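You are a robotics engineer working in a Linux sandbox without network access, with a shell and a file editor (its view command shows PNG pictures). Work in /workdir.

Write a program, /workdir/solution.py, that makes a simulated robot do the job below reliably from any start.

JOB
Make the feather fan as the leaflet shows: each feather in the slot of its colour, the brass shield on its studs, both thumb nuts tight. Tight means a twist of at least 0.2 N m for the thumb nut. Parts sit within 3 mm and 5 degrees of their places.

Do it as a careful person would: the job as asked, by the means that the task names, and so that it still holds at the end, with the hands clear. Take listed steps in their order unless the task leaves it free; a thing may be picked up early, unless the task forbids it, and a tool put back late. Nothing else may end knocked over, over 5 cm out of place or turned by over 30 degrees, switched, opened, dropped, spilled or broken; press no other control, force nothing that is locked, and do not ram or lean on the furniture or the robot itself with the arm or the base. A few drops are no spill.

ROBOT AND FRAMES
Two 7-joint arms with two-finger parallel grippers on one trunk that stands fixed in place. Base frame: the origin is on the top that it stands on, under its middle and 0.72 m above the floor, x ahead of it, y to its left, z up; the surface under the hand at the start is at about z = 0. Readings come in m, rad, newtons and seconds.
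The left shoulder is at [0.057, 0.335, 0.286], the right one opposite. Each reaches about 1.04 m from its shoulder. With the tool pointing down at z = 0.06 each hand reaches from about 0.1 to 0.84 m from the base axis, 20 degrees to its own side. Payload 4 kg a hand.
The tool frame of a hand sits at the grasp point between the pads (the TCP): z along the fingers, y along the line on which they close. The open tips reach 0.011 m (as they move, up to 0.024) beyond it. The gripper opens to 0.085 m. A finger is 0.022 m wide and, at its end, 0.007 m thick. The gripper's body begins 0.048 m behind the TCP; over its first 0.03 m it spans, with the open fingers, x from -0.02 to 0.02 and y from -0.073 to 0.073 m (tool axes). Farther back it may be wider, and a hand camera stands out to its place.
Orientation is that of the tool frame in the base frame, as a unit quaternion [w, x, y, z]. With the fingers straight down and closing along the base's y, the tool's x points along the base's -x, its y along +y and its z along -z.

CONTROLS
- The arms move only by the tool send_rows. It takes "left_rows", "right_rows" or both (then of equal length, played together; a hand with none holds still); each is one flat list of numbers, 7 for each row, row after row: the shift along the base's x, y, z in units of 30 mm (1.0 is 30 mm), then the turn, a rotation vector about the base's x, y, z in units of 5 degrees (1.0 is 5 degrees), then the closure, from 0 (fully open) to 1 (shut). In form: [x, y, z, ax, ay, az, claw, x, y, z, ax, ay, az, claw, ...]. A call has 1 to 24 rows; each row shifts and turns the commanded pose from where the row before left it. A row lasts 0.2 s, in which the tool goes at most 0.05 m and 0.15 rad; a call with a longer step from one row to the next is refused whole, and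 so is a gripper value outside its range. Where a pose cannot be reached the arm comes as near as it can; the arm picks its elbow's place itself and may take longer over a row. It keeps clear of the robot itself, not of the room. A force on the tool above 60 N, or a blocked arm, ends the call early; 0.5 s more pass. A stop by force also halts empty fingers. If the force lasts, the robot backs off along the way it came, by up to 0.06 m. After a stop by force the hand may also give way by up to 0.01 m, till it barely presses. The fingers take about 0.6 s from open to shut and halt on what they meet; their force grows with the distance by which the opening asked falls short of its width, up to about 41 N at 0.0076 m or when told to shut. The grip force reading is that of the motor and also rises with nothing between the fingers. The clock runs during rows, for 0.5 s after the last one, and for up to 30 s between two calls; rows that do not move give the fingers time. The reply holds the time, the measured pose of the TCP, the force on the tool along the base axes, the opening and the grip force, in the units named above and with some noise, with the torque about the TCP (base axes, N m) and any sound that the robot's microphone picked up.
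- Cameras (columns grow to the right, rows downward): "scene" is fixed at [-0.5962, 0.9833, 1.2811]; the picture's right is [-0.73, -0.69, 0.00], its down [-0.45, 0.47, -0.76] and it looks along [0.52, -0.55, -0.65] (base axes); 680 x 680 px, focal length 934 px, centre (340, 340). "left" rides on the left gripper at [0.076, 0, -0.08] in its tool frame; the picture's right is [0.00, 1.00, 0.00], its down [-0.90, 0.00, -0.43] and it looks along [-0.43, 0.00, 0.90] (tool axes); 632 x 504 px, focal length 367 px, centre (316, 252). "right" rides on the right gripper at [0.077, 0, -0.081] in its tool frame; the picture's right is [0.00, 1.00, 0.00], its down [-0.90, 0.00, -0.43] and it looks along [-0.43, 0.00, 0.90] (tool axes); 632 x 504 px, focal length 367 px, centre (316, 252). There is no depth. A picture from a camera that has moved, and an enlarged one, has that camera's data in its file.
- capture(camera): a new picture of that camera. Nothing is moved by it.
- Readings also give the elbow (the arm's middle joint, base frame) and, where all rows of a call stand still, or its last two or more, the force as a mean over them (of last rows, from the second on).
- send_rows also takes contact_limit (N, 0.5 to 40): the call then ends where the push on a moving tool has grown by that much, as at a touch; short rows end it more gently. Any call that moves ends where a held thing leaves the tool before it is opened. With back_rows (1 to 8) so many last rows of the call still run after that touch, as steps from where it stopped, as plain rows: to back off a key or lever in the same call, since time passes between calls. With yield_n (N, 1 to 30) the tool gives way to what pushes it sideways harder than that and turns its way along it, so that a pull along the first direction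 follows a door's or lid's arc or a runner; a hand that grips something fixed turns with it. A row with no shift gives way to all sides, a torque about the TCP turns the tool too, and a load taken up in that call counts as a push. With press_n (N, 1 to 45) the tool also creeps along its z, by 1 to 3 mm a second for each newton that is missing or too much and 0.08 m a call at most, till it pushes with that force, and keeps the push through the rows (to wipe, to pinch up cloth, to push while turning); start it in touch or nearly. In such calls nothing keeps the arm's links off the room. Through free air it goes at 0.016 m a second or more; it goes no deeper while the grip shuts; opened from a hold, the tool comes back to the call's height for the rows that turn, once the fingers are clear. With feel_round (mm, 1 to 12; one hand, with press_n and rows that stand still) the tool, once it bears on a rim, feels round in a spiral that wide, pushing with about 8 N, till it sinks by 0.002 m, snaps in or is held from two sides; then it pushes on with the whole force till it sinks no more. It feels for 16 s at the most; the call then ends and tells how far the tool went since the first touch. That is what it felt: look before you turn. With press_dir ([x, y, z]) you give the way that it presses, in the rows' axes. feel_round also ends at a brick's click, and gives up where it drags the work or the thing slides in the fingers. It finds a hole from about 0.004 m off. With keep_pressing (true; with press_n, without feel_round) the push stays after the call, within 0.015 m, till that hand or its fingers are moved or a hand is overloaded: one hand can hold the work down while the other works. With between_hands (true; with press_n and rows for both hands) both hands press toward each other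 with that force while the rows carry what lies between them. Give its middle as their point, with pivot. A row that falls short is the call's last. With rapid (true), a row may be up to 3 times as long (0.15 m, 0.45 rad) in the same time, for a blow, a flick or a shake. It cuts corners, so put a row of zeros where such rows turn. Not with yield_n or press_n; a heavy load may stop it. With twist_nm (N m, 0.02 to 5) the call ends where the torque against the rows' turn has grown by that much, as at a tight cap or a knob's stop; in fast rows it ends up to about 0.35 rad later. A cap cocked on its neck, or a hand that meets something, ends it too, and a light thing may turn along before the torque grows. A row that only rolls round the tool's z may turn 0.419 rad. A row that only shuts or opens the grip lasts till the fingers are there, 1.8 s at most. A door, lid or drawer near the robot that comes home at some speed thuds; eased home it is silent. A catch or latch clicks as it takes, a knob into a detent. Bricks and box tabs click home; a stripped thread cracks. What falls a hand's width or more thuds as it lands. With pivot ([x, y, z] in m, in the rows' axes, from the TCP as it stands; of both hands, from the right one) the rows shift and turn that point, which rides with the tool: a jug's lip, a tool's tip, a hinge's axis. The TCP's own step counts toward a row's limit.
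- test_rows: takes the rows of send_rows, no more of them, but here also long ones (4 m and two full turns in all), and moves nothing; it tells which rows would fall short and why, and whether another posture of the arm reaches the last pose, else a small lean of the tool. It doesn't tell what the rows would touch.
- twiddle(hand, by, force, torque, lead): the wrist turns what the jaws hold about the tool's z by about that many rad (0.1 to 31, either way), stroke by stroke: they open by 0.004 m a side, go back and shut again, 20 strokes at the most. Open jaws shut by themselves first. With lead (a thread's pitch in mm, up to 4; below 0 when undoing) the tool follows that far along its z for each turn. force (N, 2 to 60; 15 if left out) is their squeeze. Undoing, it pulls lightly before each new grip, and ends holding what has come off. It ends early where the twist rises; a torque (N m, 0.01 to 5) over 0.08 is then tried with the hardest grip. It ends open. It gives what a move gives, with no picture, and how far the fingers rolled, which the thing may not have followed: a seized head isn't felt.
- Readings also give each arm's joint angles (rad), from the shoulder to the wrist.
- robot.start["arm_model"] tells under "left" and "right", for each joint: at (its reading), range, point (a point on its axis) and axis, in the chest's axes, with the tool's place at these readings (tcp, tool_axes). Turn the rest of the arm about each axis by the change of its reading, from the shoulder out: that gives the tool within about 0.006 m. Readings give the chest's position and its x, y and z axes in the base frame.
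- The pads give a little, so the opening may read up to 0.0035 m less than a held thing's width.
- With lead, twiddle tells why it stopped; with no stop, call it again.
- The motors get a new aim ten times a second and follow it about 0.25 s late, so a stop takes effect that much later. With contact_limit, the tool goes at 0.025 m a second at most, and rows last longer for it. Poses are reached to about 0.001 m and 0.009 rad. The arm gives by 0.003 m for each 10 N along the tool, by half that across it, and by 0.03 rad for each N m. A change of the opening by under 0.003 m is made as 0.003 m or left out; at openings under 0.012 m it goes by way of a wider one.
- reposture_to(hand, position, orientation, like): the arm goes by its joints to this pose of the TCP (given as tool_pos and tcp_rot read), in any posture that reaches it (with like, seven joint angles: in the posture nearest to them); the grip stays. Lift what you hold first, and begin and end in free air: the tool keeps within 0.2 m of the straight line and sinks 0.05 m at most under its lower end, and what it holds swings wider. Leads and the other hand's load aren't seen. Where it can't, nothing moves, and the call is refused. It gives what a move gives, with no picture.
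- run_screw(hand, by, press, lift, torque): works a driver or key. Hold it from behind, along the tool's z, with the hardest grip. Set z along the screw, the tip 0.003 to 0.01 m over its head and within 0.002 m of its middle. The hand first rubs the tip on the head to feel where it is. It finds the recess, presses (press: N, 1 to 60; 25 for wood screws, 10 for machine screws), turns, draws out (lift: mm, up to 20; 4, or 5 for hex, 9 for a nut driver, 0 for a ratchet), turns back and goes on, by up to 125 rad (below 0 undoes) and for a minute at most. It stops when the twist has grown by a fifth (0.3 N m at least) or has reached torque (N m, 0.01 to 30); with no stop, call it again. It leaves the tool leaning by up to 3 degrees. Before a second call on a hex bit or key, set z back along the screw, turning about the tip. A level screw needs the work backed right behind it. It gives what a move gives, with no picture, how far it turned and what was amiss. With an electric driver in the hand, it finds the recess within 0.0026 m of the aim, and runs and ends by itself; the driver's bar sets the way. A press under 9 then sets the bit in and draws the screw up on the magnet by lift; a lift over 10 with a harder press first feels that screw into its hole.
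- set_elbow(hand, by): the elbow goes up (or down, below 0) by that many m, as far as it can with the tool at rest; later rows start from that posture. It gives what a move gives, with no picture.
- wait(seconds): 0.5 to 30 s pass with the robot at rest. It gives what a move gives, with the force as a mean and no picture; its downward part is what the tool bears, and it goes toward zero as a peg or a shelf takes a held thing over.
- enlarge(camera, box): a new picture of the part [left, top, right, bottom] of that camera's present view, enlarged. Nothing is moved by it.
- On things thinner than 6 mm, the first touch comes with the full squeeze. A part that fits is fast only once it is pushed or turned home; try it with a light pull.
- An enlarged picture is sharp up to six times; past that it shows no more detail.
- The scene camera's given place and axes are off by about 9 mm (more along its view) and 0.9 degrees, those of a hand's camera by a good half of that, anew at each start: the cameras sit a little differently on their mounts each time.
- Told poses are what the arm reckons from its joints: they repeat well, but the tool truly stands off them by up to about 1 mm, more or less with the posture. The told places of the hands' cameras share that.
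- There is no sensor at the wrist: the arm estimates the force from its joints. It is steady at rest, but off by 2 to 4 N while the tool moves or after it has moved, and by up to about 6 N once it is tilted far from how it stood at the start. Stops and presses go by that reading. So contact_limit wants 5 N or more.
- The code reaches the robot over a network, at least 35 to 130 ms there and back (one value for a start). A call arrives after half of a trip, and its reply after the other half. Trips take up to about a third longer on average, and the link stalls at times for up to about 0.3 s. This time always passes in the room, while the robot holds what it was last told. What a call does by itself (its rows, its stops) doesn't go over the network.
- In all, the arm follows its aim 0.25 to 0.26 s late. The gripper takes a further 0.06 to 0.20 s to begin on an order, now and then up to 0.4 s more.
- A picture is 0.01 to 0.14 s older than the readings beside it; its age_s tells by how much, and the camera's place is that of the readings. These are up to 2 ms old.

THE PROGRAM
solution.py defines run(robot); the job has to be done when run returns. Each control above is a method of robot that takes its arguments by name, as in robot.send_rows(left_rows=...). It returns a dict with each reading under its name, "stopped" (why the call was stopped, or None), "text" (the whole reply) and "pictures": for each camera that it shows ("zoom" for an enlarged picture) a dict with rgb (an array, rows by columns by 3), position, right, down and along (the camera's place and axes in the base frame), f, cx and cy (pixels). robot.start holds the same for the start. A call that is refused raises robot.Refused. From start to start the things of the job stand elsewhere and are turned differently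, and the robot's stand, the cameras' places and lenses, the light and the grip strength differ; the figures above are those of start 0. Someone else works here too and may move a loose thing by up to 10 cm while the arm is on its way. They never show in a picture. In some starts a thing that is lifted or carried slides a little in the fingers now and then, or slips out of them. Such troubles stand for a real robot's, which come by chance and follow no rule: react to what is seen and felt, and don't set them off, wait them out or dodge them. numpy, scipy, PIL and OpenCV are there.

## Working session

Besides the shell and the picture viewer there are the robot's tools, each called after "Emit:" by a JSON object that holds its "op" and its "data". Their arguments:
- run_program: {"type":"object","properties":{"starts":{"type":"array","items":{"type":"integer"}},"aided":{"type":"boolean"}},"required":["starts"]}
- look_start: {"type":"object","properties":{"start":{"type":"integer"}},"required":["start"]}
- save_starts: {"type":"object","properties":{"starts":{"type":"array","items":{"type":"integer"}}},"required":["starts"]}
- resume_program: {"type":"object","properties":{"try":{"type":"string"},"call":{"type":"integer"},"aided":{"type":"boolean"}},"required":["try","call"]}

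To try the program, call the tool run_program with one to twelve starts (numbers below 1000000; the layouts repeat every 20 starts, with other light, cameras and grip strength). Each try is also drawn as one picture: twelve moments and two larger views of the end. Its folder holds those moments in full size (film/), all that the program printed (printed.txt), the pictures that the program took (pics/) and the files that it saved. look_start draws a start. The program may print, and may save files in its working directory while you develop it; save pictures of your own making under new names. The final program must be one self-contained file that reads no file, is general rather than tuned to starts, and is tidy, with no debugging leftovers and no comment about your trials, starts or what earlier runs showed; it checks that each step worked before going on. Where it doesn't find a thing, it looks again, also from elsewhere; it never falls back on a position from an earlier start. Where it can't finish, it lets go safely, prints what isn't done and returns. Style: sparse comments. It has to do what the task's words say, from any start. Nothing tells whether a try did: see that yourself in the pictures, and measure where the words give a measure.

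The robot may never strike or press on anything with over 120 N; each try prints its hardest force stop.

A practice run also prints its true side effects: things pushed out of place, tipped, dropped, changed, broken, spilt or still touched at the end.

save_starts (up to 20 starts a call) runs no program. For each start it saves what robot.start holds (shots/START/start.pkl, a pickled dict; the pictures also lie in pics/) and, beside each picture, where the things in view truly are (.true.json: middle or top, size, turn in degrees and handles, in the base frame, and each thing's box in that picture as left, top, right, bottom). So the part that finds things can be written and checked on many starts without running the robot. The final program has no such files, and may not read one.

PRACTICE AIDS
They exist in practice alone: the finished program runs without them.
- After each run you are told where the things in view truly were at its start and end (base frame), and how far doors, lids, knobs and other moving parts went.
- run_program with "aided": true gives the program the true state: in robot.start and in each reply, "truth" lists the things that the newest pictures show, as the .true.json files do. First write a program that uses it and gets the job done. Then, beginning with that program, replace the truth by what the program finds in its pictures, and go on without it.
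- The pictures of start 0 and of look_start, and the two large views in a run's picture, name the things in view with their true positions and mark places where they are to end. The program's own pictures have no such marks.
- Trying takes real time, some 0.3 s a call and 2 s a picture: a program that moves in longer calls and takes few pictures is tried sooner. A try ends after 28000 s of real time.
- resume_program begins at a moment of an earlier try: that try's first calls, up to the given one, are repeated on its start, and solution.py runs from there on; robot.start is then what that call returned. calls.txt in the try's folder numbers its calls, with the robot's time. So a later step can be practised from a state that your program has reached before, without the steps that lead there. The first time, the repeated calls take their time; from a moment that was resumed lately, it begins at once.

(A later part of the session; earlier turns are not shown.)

```bash
cd /workdir; cat dev/k1.py
```

```text
from functools import cache
from heapq import heappop, heappush
from itertools import count, product

import cv2
import numpy as np
from scipy.optimize import least_squares
from scipy.sparse.csgraph import shortest_path
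from scipy.spatial.transform import Rotation as Rot

HANDS = ('left', 'right')
OTHER = {'left': 'right', 'right': 'left'}
SIDE = {'left': 1, 'right': -1}
X, Y, Z = np.eye(3)
inv = np.linalg.inv
norm = np.linalg.norm


class Failed(Exception):
    pass


# ---- geometry

def unit(v):
    return v / norm(v, axis=-1, keepdims=True)


def frame(R=np.eye(3), p=(0, 0, 0)):
    T = np.eye(4)
    T[:3, :3], T[:3, 3] = R, p
    return T


def shift(x=0., y=0., z=0.):
    return frame(p=(x, y, z))


def turn(axis, deg):
    return frame(Rot.from_rotvec(np.radians(deg) * axis).as_matrix())


def nudge(v):
    return frame(Rot.from_rotvec(v[3:6]).as_matrix(), v[:3])


def apply(T, points):
    return np.asarray(points) @ T[:3, :3].T + T[:3, 3]


def pointing(heading, tilt):
    """Tool leaning by tilt from the vertical, its fingers toward heading, its camera underneath."""
    return turn(Z, heading) @ turn(Y, 180 - tilt)


def balls(points, radius):
    points = np.reshape(points, (-1, 3))
    return np.c_[points, np.broadcast_to(radius, len(points))]


def rod(a, b, radius, n):
    return balls(np.linspace(a, b, n), radius)


def slab(xs, ys, top, radius):
    axes = [np.linspace(a + radius, b - radius, int((b - a) / radius / 1.4) + 1) for a, b in (xs, ys)]
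    return balls(np.stack(np.meshgrid(*axes, top - radius), -1), radius)


def placed(T, shape):
    return np.c_[apply(T, shape[:, :3]), shape[:, 3]]


def ball_gap(centres, radii, shape):
    flat = centres.reshape(-1, 3)
    square = (flat ** 2).sum(1)[:, None] + (shape[:, :3] ** 2).sum(1) - 2 * flat @ shape[:, :3].T
    gap = (np.sqrt(np.maximum(square, 0)) - shape[:, 3]).min(1)
    return (gap.reshape(centres.shape[:2]) - radii).min(1)


# ---- the robot's body

MAST = np.vstack([rod((0, 0, .03), (0, 0, .09), .055, 2), rod((-.07, 0, .1), (.09, 0, .1), .035, 6),
                  rod((0, 0, .09), (-.144, 0, .715), .028, 20), rod((-.144, 0, .715), (-.14, 0, .87), .035, 5),
                  rod((-.14, 0, .87), (0, 0, .83), .07, 4)])
LINK_RADII = np.repeat([.05, .052, .048, .045], [6, 12, 10, 4])
HAND_BALLS = np.array([[0, 0, -.02, .07], [.02, 0, -.08, .09], [.02, 0, -.14, .09]])
CAMERA = frame(np.c_[Y, unit(np.array([-.9, 0, -.43])), unit(np.array([-.43, 0, .9]))], (.076, 0, -.08))


def fingertip(opening):
    return np.sqrt(.0575 ** 2 - (opening / 2 - .0055) ** 2) - .033


def hand_gap(T, opening, shape):
    """Least distance between the hand, at each of the poses T, and a set of balls."""
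    h, tip = opening / 2, fingertip(opening)
    finger = [(.011, h, h + .0065, tip - .006, tip),
              (.011, h, h + .013, tip - .0375, tip - .006),
              (.0135, h, h + .022, tip - .046, tip - .0375),
              (.0195, max(0, h - .012), h + .032, tip - .064, tip - .046),
              (.0195, 0, max(.052, h + .031), tip - .078, tip - .064),
              (.0195, 0, max(.063, h + .028), -.095, tip - .078)]
    boxes = [(-x, x, *sorted((s * a, s * b)), c, d) for x, a, b, c, d in finger for s in (-1, 1)]
    boxes += [(-.0375, .0375, -.0425, .0425, -.15, -.075), (-.055, -.03, -.02, .02, -.125, -.083),
              (.03, .1, -.047, .047, -.125, -.078), (-.045, .085, -.05, .05, -.185, -.125)]
    boxes = np.reshape(boxes, (-1, 3, 2))
    middle, half = boxes.mean(2), np.diff(boxes)[..., 0] / 2
    T = np.reshape(T, (-1, 4, 4))
    local = (shape[:, :3] - T[:, None, :3, 3]) @ T[:, :3, :3]
    i, j = np.nonzero((np.abs(local - [.02, 0, -.08]) - shape[:, 3:] < [.11, .105, .135]).all(2))
    d = np.abs(local[i, j, None] - middle) - half
    d = norm(np.maximum(d, 0), axis=2) + np.minimum(d.max(2), 0)
    gap = (T[:, 2, :3] @ middle.T - np.abs(T[:, 2, :3]) @ half.T).min(1) + T[:, 2, 3] - BOARD
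    np.minimum.at(gap, i, d.min(1) - shape[j, 3])
    return np.minimum(gap, .03)


class Arm:
    """Kinematics of one arm, for many postures at once."""

    def __init__(self, start, hand):
        model, chest = start['arm_model'][hand], np.array(start['chest position'])
        self.at, self.axis = np.array(model['at']), unit(np.array(model['axis']))
        self.low, self.high = np.array(model['range']).T
        self.point = np.array(model['point']) + chest
        self.tool = frame(Rot.from_matrix(np.array(model['tool_axes']).T).as_matrix(), model['tcp'] + chest)
        self.cross = np.array([np.cross(np.eye(3), a) for a in self.axis])
        self.seeds = np.random.default_rng(0).uniform(self.low, self.high, (96, 7)) * [1, .5, 1, 1, 1, .8, 1]

    def forward(self, q):
        d = (np.atleast_2d(q) - self.at)[..., None, None]
        turns = np.eye(3) + np.sin(d) * self.cross + (1 - np.cos(d)) * (self.cross @ self.cross)
        T = np.tile(np.eye(4), (len(d), 1, 1))
        points, axes = np.empty((2, len(d), 7, 3))
        R, t = T[:, :3, :3], T[:, :3, 3]
        for i in range(7):
            points[:, i], axes[:, i] = R @ self.point[i] + t, R @ self.axis[i]
            R = R @ turns[:, i]
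            t = points[:, i] - R @ self.point[i]
        T[:, :3, :3], T[:, :3, 3] = R, t
        T = T @ self.tool
        return T, points, np.concatenate([np.cross(axes, T[:, None, :3, 3] - points), .3 * axes], 2)

    def inverse(self, goal, q, steps=20):
        q = np.array(np.atleast_2d(q), float)
        for _ in range(steps):
            T, _, J = self.forward(q)
            spin = Rot.from_matrix(goal[:3, :3] @ T[:, :3, :3].transpose(0, 2, 1)).as_rotvec()
            error = np.c_[goal[:3, 3] - T[:, :3, 3], .3 * spin]
            good = norm(error, axis=1) < 1e-4
            if good.all():
                break
            dq = (J @ np.linalg.solve(J.transpose(0, 2, 1) @ J + 1e-4 * np.eye(6), error[..., None]))[..., 0]
            q += dq * np.minimum(1, .6 / (np.abs(dq).max(1, keepdims=True) + 1e-9))
        return q, good

    def ease(self, q):
        """1 where every joint is far enough from its stops for the arm to follow rows calmly."""
        slack = np.minimum(q - self.low, self.high - q)
        return (slack / [.4, .4, .4, .12, .4, .3, .4]).min(-1)

    def links(self, q):
        T, points, _ = self.forward(q)
        shoulder, elbow, wrist = points[:, 1], points[:, 3], points[:, 5]
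        flange = T[:, :3, 3] - .19 * T[:, :3, 2]
        spans = [(shoulder * [1, 1, 0], shoulder, 6), (shoulder, elbow, 12), (elbow, wrist, 10), (wrist, flange, 4)]
        return T, np.concatenate([np.linspace(a, b, n + 1, axis=1)[:, 1:] for a, b, n in spans], 1)


class Rig:
    """Both arms, with what they hold and what stands around them."""

    def __init__(self, robot):
        self.robot, self.state = robot, robot.start
        self.arms = {h: Arm(robot.start, h) for h in HANDS}
        self.claw = {h: float(np.clip(1 - self.opening(h) / .085, 0, 1)) for h in HANDS}
        self.load = dict.fromkeys(HANDS)
        self.random = np.random.default_rng(0)

    def joints(self, hand):
        return np.array(self.state[hand + '_joint angles'])

    def pose(self, hand):
        w, x, y, z = self.state[hand + '_tcp_rot']
        return frame(Rot.from_quat([x, y, z, w]).as_matrix(), self.state[hand + '_tool_pos'])

    def opening(self, hand):
        return self.state[hand + '_opening']

    def body(self, hand, q):
        T, links = self.arms[hand].links(q)
        return np.vstack([balls(links[0], LINK_RADII), [[*links[0, 5], .065]], placed(T[0], HAND_BALLS)])

    def link_gap(self, links, world):
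        links, radii = links[:, 8:], LINK_RADII[8:]
        room = np.minimum(links - [-.35, -.9, 0], [.9, .9, 1.4] - links).min(2) - radii
        return np.minimum(ball_gap(links, radii, world), room.min(1)) - .01

    def postures(self, hand, path, world):
        """Postures at the first pose of a path, and for each a mark: 1 if it follows the path with ease."""
        arm = self.arms[hand]
        spans = [norm(apply(T, [0, 0, -.31]) - arm.point[1]) for T in path]
        if min(spans) < .245 or max(spans) > .73:
            return np.zeros((0, 7)), np.zeros(0)
        q, good = arm.inverse(path[0], np.vstack([arm.seeds, self.joints(hand)]))
        q = (q + np.pi) % (2 * np.pi) - np.pi
        q = first = q[good & (arm.ease(q) > .1)]
        mark = np.ones(len(q))
        for T in path if len(q) else ():
            q, good = arm.inverse(T, q, 8)
            agility = np.linalg.svd(arm.forward(q)[2], compute_uv=False)[:, -1]
            gap = self.link_gap(arm.links(q)[1], world)
            mark = np.min([mark, good, arm.ease(q), agility / .06, gap / .015], 0)
        return first, mark

    def route(self, hand, goal, world):
        """Postures that lead to the goal on straight lines of the joints."""
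        arm, start, load = self.arms[hand], self.joints(hand), self.load[hand]
        world = np.vstack([world, self.body(OTHER[hand], self.joints(OTHER[hand]))])
        column = self.body(hand, start)[:12]

        def gaps(q):
            T, links = arm.links(q)
            near = np.vstack([world, column[:6]])
            gap = np.minimum(hand_gap(T, self.opening(hand), near), self.link_gap(links, world))
            if load is not None:
                held = load[:, :3] @ T[:, :3, :3].transpose(0, 2, 1) + T[:, None, :3, 3]
                gap = np.min([gap, ball_gap(held, load[:, 3], near), (held[..., 2] - load[:, 3]).min(1) - BOARD], 0)
            return gap, T[:, :3, 3]

        end_gaps, ends = gaps([start, goal])

        def free(q):
            gap, p = gaps(q)
            need = (end_gaps - .003 + .1 * norm(p[:, None] - ends, axis=2)).min(1)
            return gap > np.minimum(need, .022), p

        def passable(a, b):
            n = int(np.abs(b - a) @ [.7, .7, .5, .5, .35, .35, .1] / .02) + 3
            for count in (7, n):
                ok, p = free(np.linspace(a, b, count))
                line = np.linspace(p[0], p[-1], count)
                if not ok.all() or norm(p - line, axis=1).max() > .15 or p[:, 2].min() < line[:, 2].min() - .04:
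                    return False
            return True

        if passable(start, goal):
            return [goal]
        raised = [arm.inverse(shift(z=z) @ arm.forward(q)[0][0], q)[0][0] for q in (start, goal) for z in (.06, .12, .2)]
        for spread in (.25, .5, .9):
            a, b = np.array(raised)[self.random.integers(0, 3, (2, 120)) + [[0], [3]]]
            via = np.vstack([raised, a + self.random.random((120, 1)) * (b - a) + self.random.normal(0, spread, a.shape)])
            via = via[arm.ease(via) > .1]
            nodes = np.vstack([start, goal, via[free(via)[0]]])
            cost = np.abs(nodes[:, None] - nodes).max(2) + .3 * norm(nodes[:, None] - nodes, axis=2) + .3
            tested = set()
            for _ in range(150):
                before = shortest_path(cost, indices=0, return_predecessors=True)[1]
                if before[1] < 0:
                    break
                way = [1]
                while way[0]:
                    way.insert(0, before[way[0]])
                for edge in zip(way, way[1:]):
                    if edge not in tested and not passable(*nodes[list(edge)]):
                        cost[edge] = cost[edge[::-1]] = 0
                        break
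                    tested.add(edge)
                else:
                    return nodes[way[1:]]
        return None

    def travel(self, hand, path, world):
        """Brings the tool to the first pose of a path, in a posture that suits all of it."""
        arm = self.arms[hand]
        q, mark = self.postures(hand, path, np.vstack([world, self.body(OTHER[hand], self.joints(OTHER[hand]))]))
        q, mark = q[mark > 0], mark[mark > 0]
        if len(q):
            elbow = arm.forward(q)[1][:, 3, 2]
            merit = 3 * mark + 2 * elbow - .25 * np.abs(q - self.joints(hand)).max(1) - .1 * np.abs(q[:, [0, 2]]).sum(1)
            q = q[np.argsort(-merit)[:4]]
        for goal in q:
            route = self.route(hand, goal, world)
            if route is not None and all(self.reposture(hand, via) for via in route):
                return
        raise Failed(f'the {hand} arm finds no way to {np.round(path[0][:3, 3], 2)}')

    def reposture(self, hand, q):
        T = self.arms[hand].forward(q)[0][0]
        x, y, z, w = Rot.from_matrix(T[:3, :3]).as_quat().tolist()
        try:
            self.state = self.robot.reposture_to(hand=hand, position=T[:3, 3].tolist(), orientation=[w, x, y, z],
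                                                 like=q.tolist())
        except self.robot.Refused as refusal:
            debug('refused', refusal, self.joints(hand), q.round(2))
            return False
        return norm(self.pose(hand)[:3, 3] - T[:3, 3]) < .01

    def send(self, hand, rows, **options):
        for i in range(0, len(rows), 24):
            flat = [float(v) for row in rows[i:i + 24] for v in (*row, self.claw[hand])]
            self.state = self.robot.send_rows(**{hand + '_rows': flat}, **options)
            if self.state['stopped']:
                return False
        return True

    def glide(self, hand, *poses, step=.015, **options):
        """Straight lines through the poses; False if the move was stopped."""
        rows, here = [], self.pose(hand)
        for T in poses:
            move, spin = T[:3, 3] - here[:3, 3], Rot.from_matrix(T[:3, :3] @ here[:3, :3].T).as_rotvec()
            n = int(max(norm(move) / step, norm(spin) / .12)) + 1
            rows += [np.r_[move / .03, spin / np.radians(5)] / n] * n
            here = T
        return self.send(hand, rows, **options)

    def grip(self, hand, opening):
        self.claw[hand] = float(np.clip(1 - opening / .085, 0, 1))
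        self.send(hand, [np.zeros(6)])
        return self.opening(hand)
```

```bash
cd /workdir; cat dev/w1.py dev/j0.py dev/x0.py
```

```text
# ---- the parts, in metres; a feather's frame lies where its tang enters a slot, z along the quill

BOARD, RACK, MARBLE = .009, .0315, .031
ARCH_AXIS, ARCH_RADIUS, TANG = .007, .074, .0205
ROWS = ((.0492, {-40: 'red', -24: 'green', -8: 'brown', 8: 'brown', 24: 'green', 40: 'red'}),
        (.0192, {-32: 'yellow', -16: 'blue', 0: 'white', 16: 'blue', 32: 'yellow'}))
LENGTH = dict(red=.1545, green=.1545, brown=.1545, yellow=.1095, blue=.1095, white=.1095)
STUDS, STUD_TOP = np.array([[-.038, -.068, MARBLE], [-.038, .068, MARBLE]]), .047


def on_arch(x, angle, radius=ARCH_RADIUS):
    return shift(x, 0, ARCH_AXIS) @ turn(X, -angle) @ shift(z=radius)


def feather_shape(colour):
    length = LENGTH[colour]
    parts = [rod((0, 0, .008), (0, 0, .023), .006, 4)]
    for z in np.arange(.03, length, .006):
        half = min(.017, .006 + .031 * (z - .028) / (length - .028), .008 + .6 * (length - z)) - .0015
        parts.append(rod((0, -half, z), (0, half, z), .0015, 5))
    return np.vstack(parts)


FEATHER = {colour: feather_shape(colour) for colour in LENGTH}
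RACK_SHAPE = slab((-.012, .012), (-.032, .032), 0, .006)
FOOT_SHAPE = np.vstack([slab((-.065, .065), (-.12, .12), MARBLE, .008)]
                       + [placed(on_arch(0, a), rod((.014, 0, -.006), (.054, 0, -.006), .006, 6)) for a in range(-70, 71, 7)]
                       + [rod(s, s + .013 * Z, .003, 4) for s in STUDS])
SHIELD_SHAPE = np.vstack([slab((-.02, .032), (-.082, .082), .003, .0045), rod((0, 0, .005), (0, 0, .012), .009, 2)]
                         + [placed(turn(X, a), rod((.0305, 0, .02), (.0305, 0, .045), .003, 5)) for a in range(-90, 91, 12)])
NUT_SHAPE = balls([[.0065 * np.cos(a), .0065 * np.sin(a), -.0065] for a in np.arange(6) * np.pi / 3], .0065)


def feather_grasp(heading, tilt):
    """The tool in a feather's frame: the pads hold the collar and pass under the vane."""
    return shift(z=.025) @ pointing(heading, tilt) @ shift(.011, 0, -.014)


GRASP_OPENING, RELEASE_OPENING = .02, .0155
GRASPS = [(heading, tilt) for headings, tilts in (((-15, 15, 165, 195), (30, 25, 35, 22)),
                                                  ((-105, -75, 75, 105), (35, 30, 42)),
                                                  ((-45, 45, 135, 225), (35, 40, 45)))
          for tilt in tilts for heading in headings]


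def feather_path(seat, grasp):
    """Tool poses: standing off, over the slot, in the slot, and drawn back from the collar."""
    return [seat @ shift(z=.035) @ grasp @ shift(z=-.055), seat @ shift(z=TANG + .005) @ grasp, seat @ grasp,
            seat @ grasp @ shift(z=-.028)]


class Socket:
    """A slot of the arch (with its colour and angle) or a hole in a rack."""

    def __init__(self, pose, colour=None, angle=0, holds=None):
        self.pose, self.colour, self.angle, self.holds = pose, colour, angle, holds

    def feather_pose(self):
        sag = 3.4 * np.sign(self.angle)
        return self.pose @ shift(z=-.01) @ turn(X, -sag) @ shift(z=.01)


# ---- the order of the moves

class Planner:
    """Finds which feather goes where next, with which hand and grasp. The feathers keep the way they face;
    one that no hand can carry straight to its slot rests in an empty rack hole and is taken anew."""

    def __init__(self, rig, fixed, parked):
        self.rig, self.parked, self.large = rig, parked, fixed[fixed[:, 3] > .02]
        self.fixed = np.vstack([fixed] + [rig.body(h, parked[h])[:6] for h in HANDS])
        self.gap, self.reach = cache(self.gap), cache(self.reach)

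    def gap(self, socket, grasp, opening, other, colour):
        off, over, home, back = feather_path(socket.pose, feather_grasp(*grasp))
        if other is None:
            world = self.fixed
        elif other is socket:
            vane = placed(socket.pose, FEATHER[colour][FEATHER[colour][:, 2] > .04])
            return hand_gap(home, .0116, vane)[0] + .001
        elif norm(other.pose[:3, 3] - socket.pose[:3, 3]) > .25:
            return 1
        else:
            world = placed(other.feather_pose(), FEATHER[colour])
        return min(hand_gap([home, back, off], opening, world).min(),
                   hand_gap([over, (over + home) / 2], .012, world).min())

    def reach(self, socket, grasp, hand):
        world = np.vstack([self.large, self.rig.body(OTHER[hand], self.parked[OTHER[hand]])])
        return self.rig.postures(hand, feather_path(socket.pose, feather_grasp(*grasp)), world)[1].max(initial=0)

    def best_grasp(self, source, target, filled):
        others = [(None, None)] + [(s, c) for s, c in filled.items() if s is not source]
        best = np.inf, None
        for rank, grasp in enumerate(GRASPS):
            if rank * .01 > best[0]:
                break
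            gap = self.gap(source, grasp, 0, source, filled[source])
            for socket, opening in ((source, GRASP_OPENING), (target, RELEASE_OPENING)):
                for other, colour in others:
                    if gap > -.002:
                        gap = min(gap, self.gap(socket, grasp, opening, other, colour))
            for hand in HANDS:
                mark = min(1, (gap + .002) / .004)
                for socket in (source, target):
                    if mark > 0:
                        mark = min(mark, self.reach(socket, grasp, hand))
                if mark > 0:
                    best = min(best, (rank * .01 + 8 * (1 - mark) ** 2, (hand, grasp)))
        return best

    def plan(self, holes, row, slots):
        order = count()
        heap, seen = [(0, 0, 0, {s: s.holds for s in holes + slots if s.holds}, [], ())], set()
        while heap:
            guess, _, cost, filled, moves, legs = heappop(heap)
            if len(legs) > 1:
                source, target = legs[:2]
                extra, way = self.best_grasp(source, target, filled)
                if way:
                    filled = {target if s is source else s: colour for s, colour in filled.items()}
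                    heappush(heap, (guess + extra, -next(order), cost + extra, filled, moves + [legs[:2] + way], legs[1:]))
            elif frozenset(filled.items()) not in seen:
                seen.add(frozenset(filled.items()))
                empty = [s for s in row if s not in filled]
                if not empty:
                    return moves
                for source, slot in product(holes, empty):
                    if filled.get(source) == slot.colour:
                        for legs in [(source, slot)] + [(source, rest, slot) for rest in holes if rest not in filled]:
                            paid = cost + len(legs) - 1
                            heappush(heap, (paid + 1.1 * len(empty), -next(order), paid, filled, moves, legs))
        raise Failed('no way to bring the remaining feathers to their slots')


import pickle, time
np.set_printoptions(precision=4, suppress=True, linewidth=200)
debug=print
class Exp:
    cols=0
    def __init__(P, robot):
        P.robot = robot; P.rig = rig = Rig(robot); P.n = 0
        P.foot=shift(.31,.085); P.shield=shift(.209,-.29,.017); P.nuts=[shift(.215,y,.022) for y in (.27,.34)]
        P.holes=[Socket(shift(x,y,RACK),holds=c) for x,y,c in [(.3,.265,'brown'),(.3,.327,'red'),(.3,.389,'red'),(.38,.295,'brown'),(.38,.357,'green'),(.38,.419,'green'),(.3,-.235,'blue'),(.3,-.297,'yellow'),(.3,-.359,'blue'),(.38,-.265,'yellow'),(.38,-.327,'white')]]
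        P.rows=[[Socket(P.foot@on_arch(x,a),c,a) for a,c in r.items()] for x,r in ROWS]
        P.backdrop=np.vstack([rod((.53+.17*t,-.6,.265*t),(.53+.17*t,.6,.265*t),.025,36) for t in np.linspace(0,1,10)])
        P.parked={}
        for h in HANDS:
            q,m=rig.postures(h,[P.park_pose(h)],P.fixed()); el=rig.arms[h].forward(q)[1][:,3,2]
            P.parked[h]=q[np.argmax(m*3+2*el-.1*np.abs(q[:,[0,2]]).sum(1))]
    def park_pose(P,h): return shift(.34,.52*SIDE[h],.34)@pointing(-90*SIDE[h],25)
    def fixed(P):
        return np.vstack([MAST,P.backdrop]+[rod((*a.point[0][:2],0),(*a.point[0][:2],.29),.052,10) for a in P.rig.arms.values()][:P.cols]+[placed(T,s) for T,s in [(P.foot,FOOT_SHAPE),(P.shield,SHIELD_SHAPE)]+[(n,NUT_SHAPE) for n in P.nuts]+[(s.pose,RACK_SHAPE) for s in P.holes] if T is not None])
    def world(P):
        return np.vstack([P.fixed()]+[placed(s.feather_pose(),FEATHER[s.holds]) for s in P.holes+sum(P.rows,[]) if s.holds])
    def park(P,h):
        if norm(P.rig.pose(h)[:3,3]-P.park_pose(h)[:3,3])>.01: P.go(h,[P.park_pose(h)])
    def go(P,h,path):
        t=P.rig.state['clock']; P.rig.travel(h,path,P.world()); s=P.rig.state
        print('go',h,s[h+'_joint angles'],'%.1f -> %.1f'%(t,s['clock']),s['stopped'] or '')
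    def shot(P,cam,tag,at=None,size=None,info=None):
        if at is None: r=P.robot.capture(camera=cam)
        else:
            C=P.rig.pose(cam)@CAMERA; d=apply(inv(C),at); u,v=367*d[:2]/d[2]+[316,252]; w=max(53,367*size/d[2]/2)
            u=np.clip(u,w,632-w); v=np.clip(v,.8*w,504-.8*w)
            r=P.robot.enlarge(camera=cam,box=[int(u-w),int(v-.8*w),int(u+w),int(v+.8*w)])
        p=list(r['pictures'].values())[0]
        pickle.dump(dict(pic=p,cam=cam,tool={h:P.rig.pose(h) for h in HANDS},opening={h:P.rig.opening(h) for h in HANDS},truth=r.get('truth'),info=info),open(f'shot_{P.n:03d}_{tag}.pkl','wb')); P.n+=1
        return r.get('truth')
    def tell(P,h,tag,T=None):
        s=P.rig.state; Q=P.rig.pose(h)
        e='' if T is None else ('err',(Q[:3,3]-T[:3,3])*1000,np.degrees(Rot.from_matrix(Q[:3,:3]@T[:3,:3].T).as_rotvec()).round(1))
        print(' ',tag,'t',s['clock'],'p',Q[:3,3],*e,'F',s[h+'_force'],'M',s[h+'_ft_torque'],'open',s[h+'_opening'],s[h+'_grasp_force'],(s['stopped'] or '')[:70])
def tr(truth,name): print('   truth',[(t['centre'],t['yaw'],t['tilt']) for t in truth or [] if name in t['name']])
```

```bash
cd /workdir; cat dev/x4.py; cat dev/sh.py dev/rect.py; cat dev/ba.py; cat dev/fake.py
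```

```text
def near(truth,colour,T):
    c=apply(T,[0,0,(LENGTH[colour]-TANG)/2]); ts=[t for t in truth or [] if t['name']==colour+' feather']
    if not ts: return 'unseen'
    t=min(ts,key=lambda t:norm(t['centre']-c))
    return 'd=%s yaw %s tilt %s'%((T[:3,:3].T@(t['centre']-c)*1000).round(1),t['yaw'],t['tilt'])
def view(target,heading,tilt,dist):
    R=pointing(heading,tilt); return shift(*target)@R@frame(CAMERA[:3,:3])@shift(z=-dist)@inv(CAMERA)
def run(robot):
    P=Exp(robot); rig=P.rig; t0=time.time()
    top=apply(P.foot,[.03,0,.075])
    for h,ys,views in (('right',(-.38,-.2),((0,10),(0,-22),(45,0))),('left',(.42,.26),((0,10),(0,-22),(90,0),(180,5)))):
        for y in ys:
            P.go(h,[shift(.25,y,.26)@pointing(0,0)]); P.shot(h,'survey_'+h)
        for hd,tl in views:
            P.go(h,[view(top,hd,tl,.23)]); P.shot(h,'cal_'+h,top,.26)
        if h=='right': P.park(h)
    pl=Planner(rig,P.fixed(),P.parked); slots=sum(P.rows,[])
    for row in P.rows:
        for src,dst,h,g in pl.plan(P.holes,row,slots):
            o=OTHER[h]; c=src.holds; G=feather_grasp(*g)
            print('##',c,src.pose[:2,3],'->',dst.angle if dst.colour else dst.pose[:2,3],h,g,'real %.0f'%(time.time()-t0))
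            if norm(rig.pose(o)[:3,3]-P.park_pose(o)[:3,3])>.01: P.park(o); rig.grip(o,.085)
            off,over,home,back=path=feather_path(src.pose,G)
            if abs(rig.opening(h)-GRASP_OPENING)>.003: rig.grip(h,GRASP_OPENING)
            P.go(h,[off,back,home,over]); info=dict(colour=c,grasp=g,src=src.pose,dst=dst.pose,angle=dst.angle,slot=dst.colour)
            print('   rack',near(P.shot(h,'pick',apply(src.pose,[0,0,.01]),.1,info),c,src.pose))
            rig.glide(h,back,home,step=.01); rig.grip(h,0); P.tell(h,'grip',home); H=inv(rig.pose(h))@src.pose
            rig.glide(h,over,off,step=.008)
            print('   lift',near(P.shot(h,'lift',apply(rig.pose(h)@H,[0,0,-.008]),.05,info),c,rig.pose(h)@H),rig.opening(h))
            src.holds=None; rig.load[h]=placed(inv(G),np.vstack([FEATHER[c],rod((0,0,-.017),(0,0,0),.004,4)]))
            off,over,home,back=path=feather_path(dst.pose,G)
            P.go(h,[off,over,home,back])
            print('   off ',near(P.shot(h,'off',dst.pose[:3,3],.2,info),c,rig.pose(h)@H),rig.opening(h))
            rig.glide(h,over,step=.012); P.shot(o,'side',apply(dst.pose,[0,0,.03]),.14,info)
            print('   over',near(P.shot(h,'over',dst.pose[:3,3],.11,info),c,rig.pose(h)@H),rig.opening(h))
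            for dx,dy in ((0,0),(-2,0),(2,0),(0,2),(0,-2),(-4,0),(4,0)):
                at=lambda u:dst.pose@shift(dx/1000,dy/1000,u)@inv(H)
                if dx or dy: rig.glide(h,at(TANG+.004))
                ok=rig.glide(h,at(TANG-.005),step=.0012,contact_limit=6) and rig.glide(h,at(-.0005),step=.003,contact_limit=7)
                u=(inv(dst.pose)@rig.pose(h)@H)[2,3]; P.tell(h,'in %d %d u=%.1f'%(dx,dy,u*1000),at(0))
                if u<.0025: break
                P.shot(h,'miss',dst.pose[:3,3],.07,info); rig.glide(h,at(TANG+.004))
            else:
                print('FAILED'); P.shot('scene','fail'); P.shot(o,'fail'); P.shot(h,'fail'); return
            rig.grip(h,RELEASE_OPENING); rig.glide(h,back,off,step=.008); rig.load[h]=None; dst.holds=c
            truth=P.shot(h,'done',dst.pose[:3,3],.16,info)
            for s in [dst]+[s for s in row if s.holds and s is not dst and abs(s.angle-dst.angle)<20 and dst.colour]: print('   done',s.angle,near(truth,s.holds,s.pose))
    truth=P.shot('scene','end')
    for s in slots: print('END',s.angle,near(truth,s.holds,s.pose))
    print('real',time.time()-t0)
    rest(P,robot)
    truth=P.shot('scene','end')
    for s in slots: print('END',s.angle,near(truth,s.holds,s.pose))
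    print('real',time.time()-t0)

def where(truth,name,near):
    ts=[t for t in truth or [] if name in t['name']]
    return min(ts,key=lambda t:norm(t['centre']-near)) if ts else None
def rest(P,robot):
    rig=P.rig; var=int(abs(robot.start['left_joint angles'][0])*1000)%4; print('variant',var)
    P.park('right'); rig.grip('right',.085); h='left'
    G=shift(z=.009)@pointing(-30,8)@shift(z=-.0235)
    S=P.shield; path=[shift(.04,.05,.1)@S@G,shift(z=.035)@S@G,S@G]
    P.go(h,path); rig.grip(h,.06); tr(P.shot(h,'shield_off'),'shield'); P.shot(h,'shield_offz',S[:3,3],.22); rig.grip(h,.04)
    rig.glide(h,path[1]); tr(P.shot(h,'shield_near',S[:3,3],.2),'shield'); rig.glide(h,path[2],contact_limit=8); P.tell(h,'at',S@G)
    rig.grip(h,0); P.tell(h,'gripped',S@G); tr(P.shot(h,'shield_grip'),'shield')
    if rig.opening(h)<.012: return
    rig.glide(h,path[1],path[0]); P.tell(h,'lifted'); tr(P.shot(h,'shield_lift'),'shield')
    P.shield=None; rig.load[h]=placed(inv(G),SHIELD_SHAPE)
    S=P.foot@shift(-.032,0,MARBLE); path=[shift(-.03,0,.07)@S@G,shift(z=.021)@S@G,S@G]
    P.go(h,path); tr(P.shot(h,'shield_off2'),'shield')
    rig.glide(h,path[1]); P.tell(h,'hover',path[1]); tr(P.shot(h,'shield_hover'),'shield'); P.shot('right','shield_side',S[:3,3],.2)
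    rig.glide(h,shift(z=.011)@S@G,step=.001,contact_limit=6); P.tell(h,'entered',S@G)
    rig.glide(h,S@G,step=.002,contact_limit=6); P.tell(h,'down',S@G); P.shot(h,'shield_down')
    if norm(rig.pose(h)[:3,3]-(S@G)[:3,3])>.004:
        rig.send(h,[np.zeros(6)]*2,press_n=8,feel_round=4,press_dir=[0,0,-1]); print(rig.state['text'][:300]); P.tell(h,'felt',S@G)
        if norm(rig.pose(h)[:3,3]-(S@G)[:3,3])>.005: return
    rig.grip(h,.04); rig.glide(h,path[0]); rig.load[h]=None; P.shield=S; tr(P.shot(h,'shield_done'),'shield')
    P.park('left'); rig.grip('left',.085); h='right'
    for k in (0,1):
        N=P.nuts[k]; hold=lambda hd:shift(z=-.0075)@pointing(hd,8)@shift(z=-.023); G=hold((30,75)[k])
        path=[shift(.01,-.05,.09)@N@G,shift(z=.03)@N@G,N@G]
        P.go(h,path); rig.grip(h,.05); tr(P.shot(h,'nut_off',N[:3,3],.2),'nut')
        rig.glide(h,path[1]); tr(P.shot(h,'nut_near',N[:3,3],.08),'nut'); rig.glide(h,path[2]); P.tell(h,'at',N@G)
        rig.grip(h,0); P.tell(h,'gripped',N@G); tr(P.shot(h,'nut_grip',N[:3,3],.08),'nut')
        if rig.opening(h)<.012: return
        rig.glide(h,path[1],path[0]); P.nuts[k]=None; rig.load[h]=placed(inv(G),NUT_SHAPE)
        G=hold(30); N=P.foot@shift(*STUDS[k][:2],STUD_TOP+.013); path=[shift(-.01,0,.03)@N@G,shift(z=.003)@N@G,N@G]
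        P.go(h,path+[N@hold(a) for a in (40,0,-40)]); P.shot(h,'nut_off2',N[:3,3],.12)
        rig.glide(h,shift(.0015*(var%2),.0015*(var%2)*k)@path[1]); P.tell(h,'hover',path[1]); tr(P.shot(h,'nut_hover',N[:3,3],.08),'nut'); P.shot('left','nut_side',N[:3,3],.05)
        rig.send(h,[np.zeros(6)]*2,press_n=8,feel_round=4,press_dir=[0,0,-1]); print(rig.state['text'][:300]); P.tell(h,'felt',N@G)
        tr(P.shot('left','nut_side',N[:3,3],.05),'nut')
        if rig.pose(h)[2,3]>(N@G)[2,3]-.004: return
        C=rig.pose(h)@inv(G)
        rig.glide(h,*[C@hold(a) for a in range(23,-41,-7)]); P.tell(h,'first')
        rig.grip(h,.034); C=shift(z=.0475-C[2,3])@C
        rig.glide(h,*[C@hold(a) for a in range(-40,41,20)]); P.tell(h,'back',C@hold(40))
        n=6 if var>1 else 10; shut=1-.0235/.085; wide=1-.034/.085
        def rows(here,steps):
            out=[]
            for T,c in steps:
                out+=[*((T[:3,3]-here[:3,3])/.03),*(Rot.from_matrix(T[:3,:3]@here[:3,:3].T).as_rotvec()/np.radians(5)),c]; here=T
            return [float(v) for v in out]
        for i in range(45):
            A=np.linspace(40,-40,n+1)
            if i%3==0: print('   q',rig.joints(h),rig.state['right_elbow'])
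            if rig.arms[h].ease(rig.joints(h))<.5:
                up=shift(-.01,0,.035)@C@hold(40); rig.load[h]=None; rig.glide(h,up); P.go(h,[up]+[C@hold(a) for a in (40,0,-40)]); rig.glide(h,C@hold(40))
            rig.glide(h,C@hold(40)) if norm(rig.pose(h)[:3,3]-(C@hold(40))[:3,3])>.0012 else None
            here=rig.pose(h); st=[(here,shut)]+[(C@hold(a),shut) for a in A[1:]]
            rig.state=robot.send_rows(right_rows=rows(here,st),twist_nm=.3,**(dict(rapid=True) if var>1 else {})); rig.claw[h]=shut
            P.tell(h,'stroke %d'%i,C@hold(-40))
            if rig.state['stopped']:
                rig.send(h,[np.zeros(6)]*3); P.tell(h,'still'); tr(P.shot('left','nut_side',N[:3,3],.05),'nut')
            here=rig.pose(h); a=np.degrees(np.arctan2(-here[0,1],here[1,1])); stopped=rig.state['stopped']
            st=[(here,wide)]+[(C@hold(b),wide) for b in np.linspace(a,40,6)[1:]]
            rig.state=robot.send_rows(right_rows=rows(here,st),rapid=True); rig.claw[h]=wide
            if stopped:
                P.tell(h,'open',C@hold(40))
                if i>20: break
        for i in range(2):
            rig.grip(h,0); rig.send(h,[np.zeros(6)]*3); P.tell(h,'hard')
            rig.glide(h,*[C@hold(a) for a in np.arange(39,20,-1.)],twist_nm=.35); P.tell(h,'tight',C@hold(40)); rig.send(h,[np.zeros(6)]*3); P.tell(h,'still')
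            rig.grip(h,.034); rig.send(h,[np.zeros(6)]*3); P.tell(h,'free'); rig.glide(h,C@hold(40))
        rig.glide(h,path[0]); rig.load[h]=None; tr(P.shot(h,'nut_done',N[:3,3],.08),'nut'); P.shot('left','nut_end',N[:3,3],.05)
    P.park(h)
import sys,pickle,glob,cv2,numpy as np
cols=int(sys.argv[1]); sc=float(sys.argv[2]); fs=[f for p in sys.argv[3:] for f in sorted(glob.glob(p))]
ims=[]
for f in fs:
    im=cv2.resize(pickle.load(open(f,'rb'))['pic']['rgb'],(int(632*sc),int(504*sc)),interpolation=cv2.INTER_AREA).copy()
    cv2.putText(im,f.split('/')[-2][4:]+' '+f.split('/')[-1][5:-4],(3,14),0,.45,(0,255,255),1); ims.append(im)
while len(ims)%cols: ims.append(ims[0]*0)
cv2.imwrite('/workdir/pics/m.png',np.vstack([np.hstack(ims[i:i+cols]) for i in range(0,len(ims),cols)])[...,::-1])
import pickle,glob,cv2,numpy as np
from base import *
def fix(p,x):
    R=np.c_[p['right'],p['down'],p['along']]; q=dict(p)
    q['position']=p['position']+R@x[:3]; R=R@Rot.from_rotvec(x[3:6]).as_matrix()
    q['right'],q['down'],q['along']=R.T; return q
def warp(p,X):
    uv=project(p,X).astype(np.float32)-0.5
    return cv2.remap(p['rgb'],uv[...,0],uv[...,1],cv2.INTER_CUBIC)
def plane(p,o,a,b,ra,rb,s=10,grid=5):
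    A=np.arange(ra[0]*s,ra[1]*s)/s; B=np.arange(rb[0]*s,rb[1]*s)/s
    X=np.array(o)+A[None,:,None]*np.array(a)/1000+B[:,None,None]*np.array(b)/1000
    return ticks(warp(p,X).copy(),ra,rb,s,grid)
def ticks(im,ra,rb,s,grid=5):
    o=im.copy()
    for t in range(int(np.ceil(ra[0]/grid))*grid,int(ra[1]),grid):
        cv2.line(o,(int((t-ra[0])*s),0),(int((t-ra[0])*s),im.shape[0]),(0,255,255),1)
    for t in range(int(np.ceil(rb[0]/grid))*grid,int(rb[1]),grid):
        cv2.line(o,(0,int((t-rb[0])*s)),(im.shape[1],int((t-rb[0])*s)),(0,255,255),1)
    im=cv2.addWeighted(im,0.7,o,0.3,0)
    g2=grid*2
    for t in range(int(np.ceil(ra[0]/g2))*g2,int(ra[1]),g2): cv2.putText(im,str(t),(int((t-ra[0])*s)+2,12),0,0.4,(255,255,0),1)
    for t in range(int(np.ceil(rb[0]/g2))*g2,int(rb[1]),g2): cv2.putText(im,str(t),(2,int((t-rb[0])*s)-2),0,0.4,(255,255,0),1)
    return im
def save(f,im): cv2.imwrite('/workdir/pics/'+f,im[...,::-1])
def load(pat): return [pickle.load(open(f,'rb')) for f in sorted(glob.glob(pat))]
if __name__=='__main__':
    x=pickle.load(open('cal2.pkl','rb'))
    S=load('../runs/005_start2/shot_*.pkl')
    p=fix(S[3]['pic'],x)
    a=np.arange(-700,700)/10/74.5; b=np.arange(3130,3750)/1e4
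    X=np.stack(np.broadcast_arrays(b[:,None],0.0849+0.0745*np.sin(a)[None],0.007+0.0745*np.cos(a)[None]),-1)
    im=ticks(warp(p,X).copy(),(-70,70),(313,375),10)
    im2=plane(fix(S[22]['pic'],x),[0.38,0.357,0],[0,-1,0],[0,0,-1],(-20,20),(-80,-18))
    im3=plane(fix(S[18]['pic'],x),[0.38,0.357,0],[0,-1,0],[0,0,-1],(-70,80),(-190,-35),4)
    im4=plane(fix(S[0]['pic'],x),[0.319,0.085,0],[0,1,0],[0,0,-1],(-80,20),(-90,0),4)
    im4=np.pad(im4,((0,620-im4.shape[0]),(0,0),(0,0)))
    save('m.png',np.vstack([im,np.hstack([im2,im3,im4])]))
import pickle,glob,cv2,numpy as np
from base import *
from scipy.optimize import least_squares
np.set_printoptions(precision=4,suppress=True,linewidth=160)
S=[pickle.load(open(f,'rb')) for f in sorted(glob.glob('../runs/005_start2/shot_*arch*.pkl'))]
def blobs(rgb):
    hsv=cv2.cvtColor(rgb,cv2.COLOR_RGB2HSV).astype(int);H,Sa,V=hsv[...,0],hsv[...,1],hsv[...,2]
    M={'y':(H>20)&(H<35)&(Sa>150)&(V>120),'b':(H>105)&(H<125)&(Sa>100)&(V>70),'g':(H>45)&(H<75)&(Sa>110)&(V>80),'r':((H<4)|(H>175))&(Sa>150)&(V>90),'w':(Sa<50)&(V>140)}
    out={}
    for k,m in M.items():
        n,l,st,c=cv2.connectedComponentsWithStats(m.astype(np.uint8))
        out[k]=[c[i]+0.5 for i in range(1,n) if 25<st[i,4]<1500 and st[i,4]>0.55*st[i,2]*st[i,3]]
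    return out
dots=[('y',-34,.319),('b',-17,.319),('w',0,.319),('b',17,.319),('y',34,.319),('r',-43,.349),('g',-26,.349),('g',26,.349),('r',43,.349)]
X0=np.array([[x,0.085+0.075*np.sin(np.radians(a)),0.006+0.075*np.cos(np.radians(a))] for c,a,x in dots])
obs=[]
for i,s in enumerate(S):
    B=blobs(s['pic']['rgb']); uv=project(s['pic'],X0)
    for j,(c,a,x) in enumerate(dots):
        if not B[c]: continue
        d=np.linalg.norm(np.array(B[c])-uv[j],axis=1)
        if d.min()<s['pic']['f']*0.07: obs.append((i,j,B[c][d.argmin()]))
print(len(obs))
def cam(p,x):
    R=np.c_[p['right'],p['down'],p['along']]
    return p['position']+R@x[:3], R@Rot.from_rotvec(x[3:6]).as_matrix()
def res(x,full):
    X=x[10:].reshape(-1,3); r=[]
    for i,j,uv in obs:
        p=S[i]['pic']; c,R=cam(p,x); d=R.T@(X[j]-c); n=d[:2]/d[2]
        if full: n=n*(1+x[6]+x[7]*(n@n))
        r+=list((n*p['f']+[p['cx'],p['cy']]-uv)*367/p['f'])
    return np.r_[r,x[6:10]*1e-3]
for full in (0,1):
    o=least_squares(res,np.r_[np.zeros(10),X0.ravel()],args=(full,),loss='soft_l1',f_scale=0.5,x_scale=0.01)
    print('cam',o.x[:3]*1000,np.degrees(o.x[3:6]),o.x[6:8],'rms',np.sqrt(np.mean(o.fun**2)),np.median(abs(o.fun)))
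    X=o.x[10:].reshape(-1,3);print(X)
    f=least_squares(lambda c:np.hypot(X[:,1]-c[0],X[:,2]-c[1])-c[2],[0.085,0,0.075]).x
    print(f,np.degrees(np.arctan2(X[:,1]-f[0],X[:,2]-f[1])))
    r=o.fun[:-4].reshape(-1,2)
    for i in range(len(S)):
        k=[n for n,ob in enumerate(obs) if ob[0]==i]; print(i,len(k),r[k].mean(0),r[k].std(0))
    if full==0: pickle.dump(o.x,open('cal2.pkl','wb'))
for s in S[:3]:
    p=s['pic'];rd=s['read'];R=qmat(rd['left_tcp_rot']);print(R.T@(p['position']-rd['left_tool_pos']),R.T@p['right'],R.T@p['along'])
"""Kinematic stand-in for the robot, to dry-run motion code offline."""
import os; os.environ['OMP_NUM_THREADS']='1';os.environ['OPENBLAS_NUM_THREADS']='1'
import sys,pickle,numpy as np
sys.path.insert(0,'/workdir'); import solution as S
class Fake:
    class Refused(Exception): pass
    def __init__(s,n):
        s.start=pickle.load(open(f'/workdir/shots/{n}/start.pkl','rb')); s.A={h:S.Arm(s.start,h) for h in S.HANDS}
        s.q={h:np.array(s.start[h+'_joint angles']) for h in S.HANDS}; s.o={h:.085 for h in S.HANDS}; s.t=0; s.ease=9
    def read(s):
        r=dict(clock=round(s.t,1),stopped=None,text='')
        for h in S.HANDS:
            T=s.A[h].forward(s.q[h])[0][0]; x,y,z,w=S.Rot.from_matrix(T[:3,:3]).as_quat()
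            r.update({h+'_tool_pos':T[:3,3],h+'_tcp_rot':[w,x,y,z],h+'_opening':s.o[h],h+'_joint angles':s.q[h].round(2).tolist(),h+'_force':[0,0,0],h+'_ft_torque':[0,0,0],h+'_grasp_force':0,h+'_elbow':[0,0,0]})
            r[h+'_joint angles']=s.q[h].round(3).tolist()
        return r
    def reposture_to(s,hand,position,orientation,like):
        s.t+=np.abs(like-s.q[hand]).max()/.33+.5; s.q[hand]=np.array(like); return s.read()
    def send_rows(s,**k):
        for h in S.HANDS:
            for r in np.reshape(k.get(h+'_rows',[]),(-1,7)):
                T=s.A[h].forward(s.q[h])[0][0]; T[:3,3]+=r[:3]*.03; T[:3,:3]=S.Rot.from_rotvec(r[3:6]*np.radians(5)).as_matrix()@T[:3,:3]
                s.q[h]=s.A[h].inverse(T,s.q[h])[0][0]; s.o[h]=max(.012,.085*(1-r[6])); s.t+=.2
                if s.A[h].ease(s.q[h])<.6: print('LOW EASE',h,s.q[h].round(2))
        s.t+=.6
        if k.get('feel_round'):
            T=s.A[h].forward(s.q[h])[0][0]; T[2,3]-=.0105; s.q[h]=s.A[h].inverse(T,s.q[h])[0][0]
        return s.read()
    def wait(s,seconds): s.t+=seconds; return s.read()
    def capture(s,**k): return dict(pictures={'x':None})
    enlarge=capture
if __name__=='__main__':
    os.makedirs('/tmp/f',exist_ok=True); os.chdir('/tmp/f'); S.run(Fake(int(sys.argv[1])))
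```

View /workdir/start0/pics/000_scene.png

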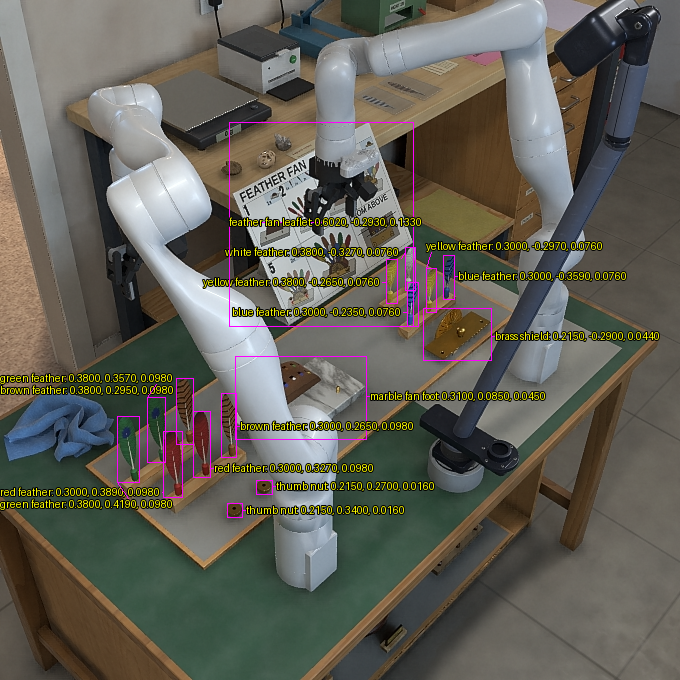

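```bash
cd /workdir; ls runs/016_start14 | head -150 | tr '\n' ' '; echo; ls runs/017_start14 | tr '\n' ' '; du -sh runs; df -h /workdir | tail -1
```

```text
calls.txt film film.png pics printed.txt shot_000_survey_right.pkl shot_001_survey_right.pkl shot_002_cal_right.pkl shot_003_cal_right.pkl shot_004_cal_right.pkl shot_005_survey_left.pkl shot_006_survey_left.pkl shot_007_cal_left.pkl shot_008_cal_left.pkl shot_009_cal_left.pkl shot_010_cal_left.pkl shot_011_pick.pkl shot_012_lift.pkl shot_013_off.pkl shot_014_side.pkl shot_015_over.pkl shot_016_done.pkl shot_017_pick.pkl shot_018_lift.pkl shot_019_off.pkl shot_020_side.pkl shot_021_over.pkl shot_022_done.pkl shot_023_pick.pkl shot_024_lift.pkl shot_025_off.pkl shot_026_side.pkl shot_027_over.pkl shot_028_done.pkl shot_029_pick.pkl shot_030_lift.pkl shot_031_off.pkl shot_032_side.pkl shot_033_over.pkl shot_034_done.pkl shot_035_pick.pkl shot_036_lift.pkl shot_037_off.pkl shot_038_side.pkl shot_039_over.pkl shot_040_done.pkl shot_041_pick.pkl shot_042_lift.pkl shot_043_off.pkl shot_044_side.pkl shot_045_over.pkl shot_046_done.pkl shot_047_pick.pkl shot_048_lift.pkl shot_049_off.pkl shot_050_side.pkl shot_051_over.pkl shot_052_done.pkl shot_053_pick.pkl shot_054_lift.pkl shot_055_off.pkl shot_056_side.pkl shot_057_over.pkl shot_058_done.pkl shot_059_pick.pkl shot_060_lift.pkl shot_061_off.pkl shot_062_side.pkl shot_063_over.pkl shot_064_done.pkl shot_065_pick.pkl shot_066_lift.pkl shot_067_off.pkl shot_068_side.pkl shot_069_over.pkl shot_070_done.pkl shot_071_pick.pkl shot_072_lift.pkl shot_073_off.pkl shot_074_side.pkl shot_075_over.pkl shot_076_done.pkl shot_077_pick.pkl shot_078_lift.pkl shot_079_off.pkl shot_080_side.pkl shot_081_over.pkl shot_082_done.pkl shot_083_pick.pkl shot_084_lift.pkl shot_085_off.pkl shot_086_side.pkl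 shot_087_over.pkl shot_088_done.pkl shot_089_pick.pkl shot_090_lift.pkl shot_091_off.pkl shot_092_side.pkl shot_093_over.pkl shot_094_done.pkl shot_095_pick.pkl shot_096_lift.pkl shot_097_off.pkl shot_098_side.pkl shot_099_over.pkl shot_100_done.pkl shot_101_end.pkl shot_102_shield_off.pkl shot_103_shield_offz.pkl shot_104_shield_near.pkl shot_105_shield_grip.pkl shot_106_shield_lift.pkl shot_107_shield_off2.pkl shot_108_shield_hover.pkl shot_109_shield_side.pkl shot_110_shield_down.pkl shot_111_shield_done.pkl shot_112_nut_off.pkl shot_113_nut_near.pkl shot_114_nut_grip.pkl shot_115_nut_off2.pkl shot_116_nut_hover.pkl shot_117_nut_side.pkl shot_118_nut_side.pkl shot_119_nut_side.pkl shot_120_nut_side.pkl shot_121_nut_side.pkl shot_122_nut_side.pkl shot_123_nut_side.pkl shot_124_nut_side.pkl shot_125_nut_side.pkl shot_126_nut_side.pkl shot_127_nut_side.pkl shot_128_nut_side.pkl shot_129_nut_side.pkl shot_130_nut_done.pkl shot_131_nut_end.pkl shot_132_nut_off.pkl shot_133_nut_near.pkl shot_134_nut_grip.pkl shot_135_nut_off2.pkl shot_136_nut_hover.pkl shot_137_nut_side.pkl shot_138_nut_side.pkl shot_139_nut_side.pkl shot_140_nut_side.pkl shot_141_nut_side.pkl shot_142_nut_side.pkl shot_143_nut_side.pkl shot_144_nut_side.pkl 
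calls.txt film film.png pics printed.txt shot_000_held_end.pkl shot_001_lying.pkl shot_002_lying_r.pkl shot_003_held_end.pkl shot_004_lying.pkl shot_005_lying_r.pkl shot_006_held_end.pkl shot_007_lying.pkl shot_008_lying_r.pkl shot_009_held_end.pkl shot_010_lying.pkl shot_011_lying_r.pkl shot_012_held_end.pkl shot_013_lying.pkl shot_014_lying_r.pkl shot_015_held_end.pkl shot_016_lying.pkl shot_017_lying_r.pkl solution.py 2.0G	runs
/dev/vda        252G  3.4G   78G   5% /
```

```bash
cd /workdir/dev; python sh.py 3 0.9 '../runs/016_start14/shot_00[0-8]*'
```

```text
(no output)
```

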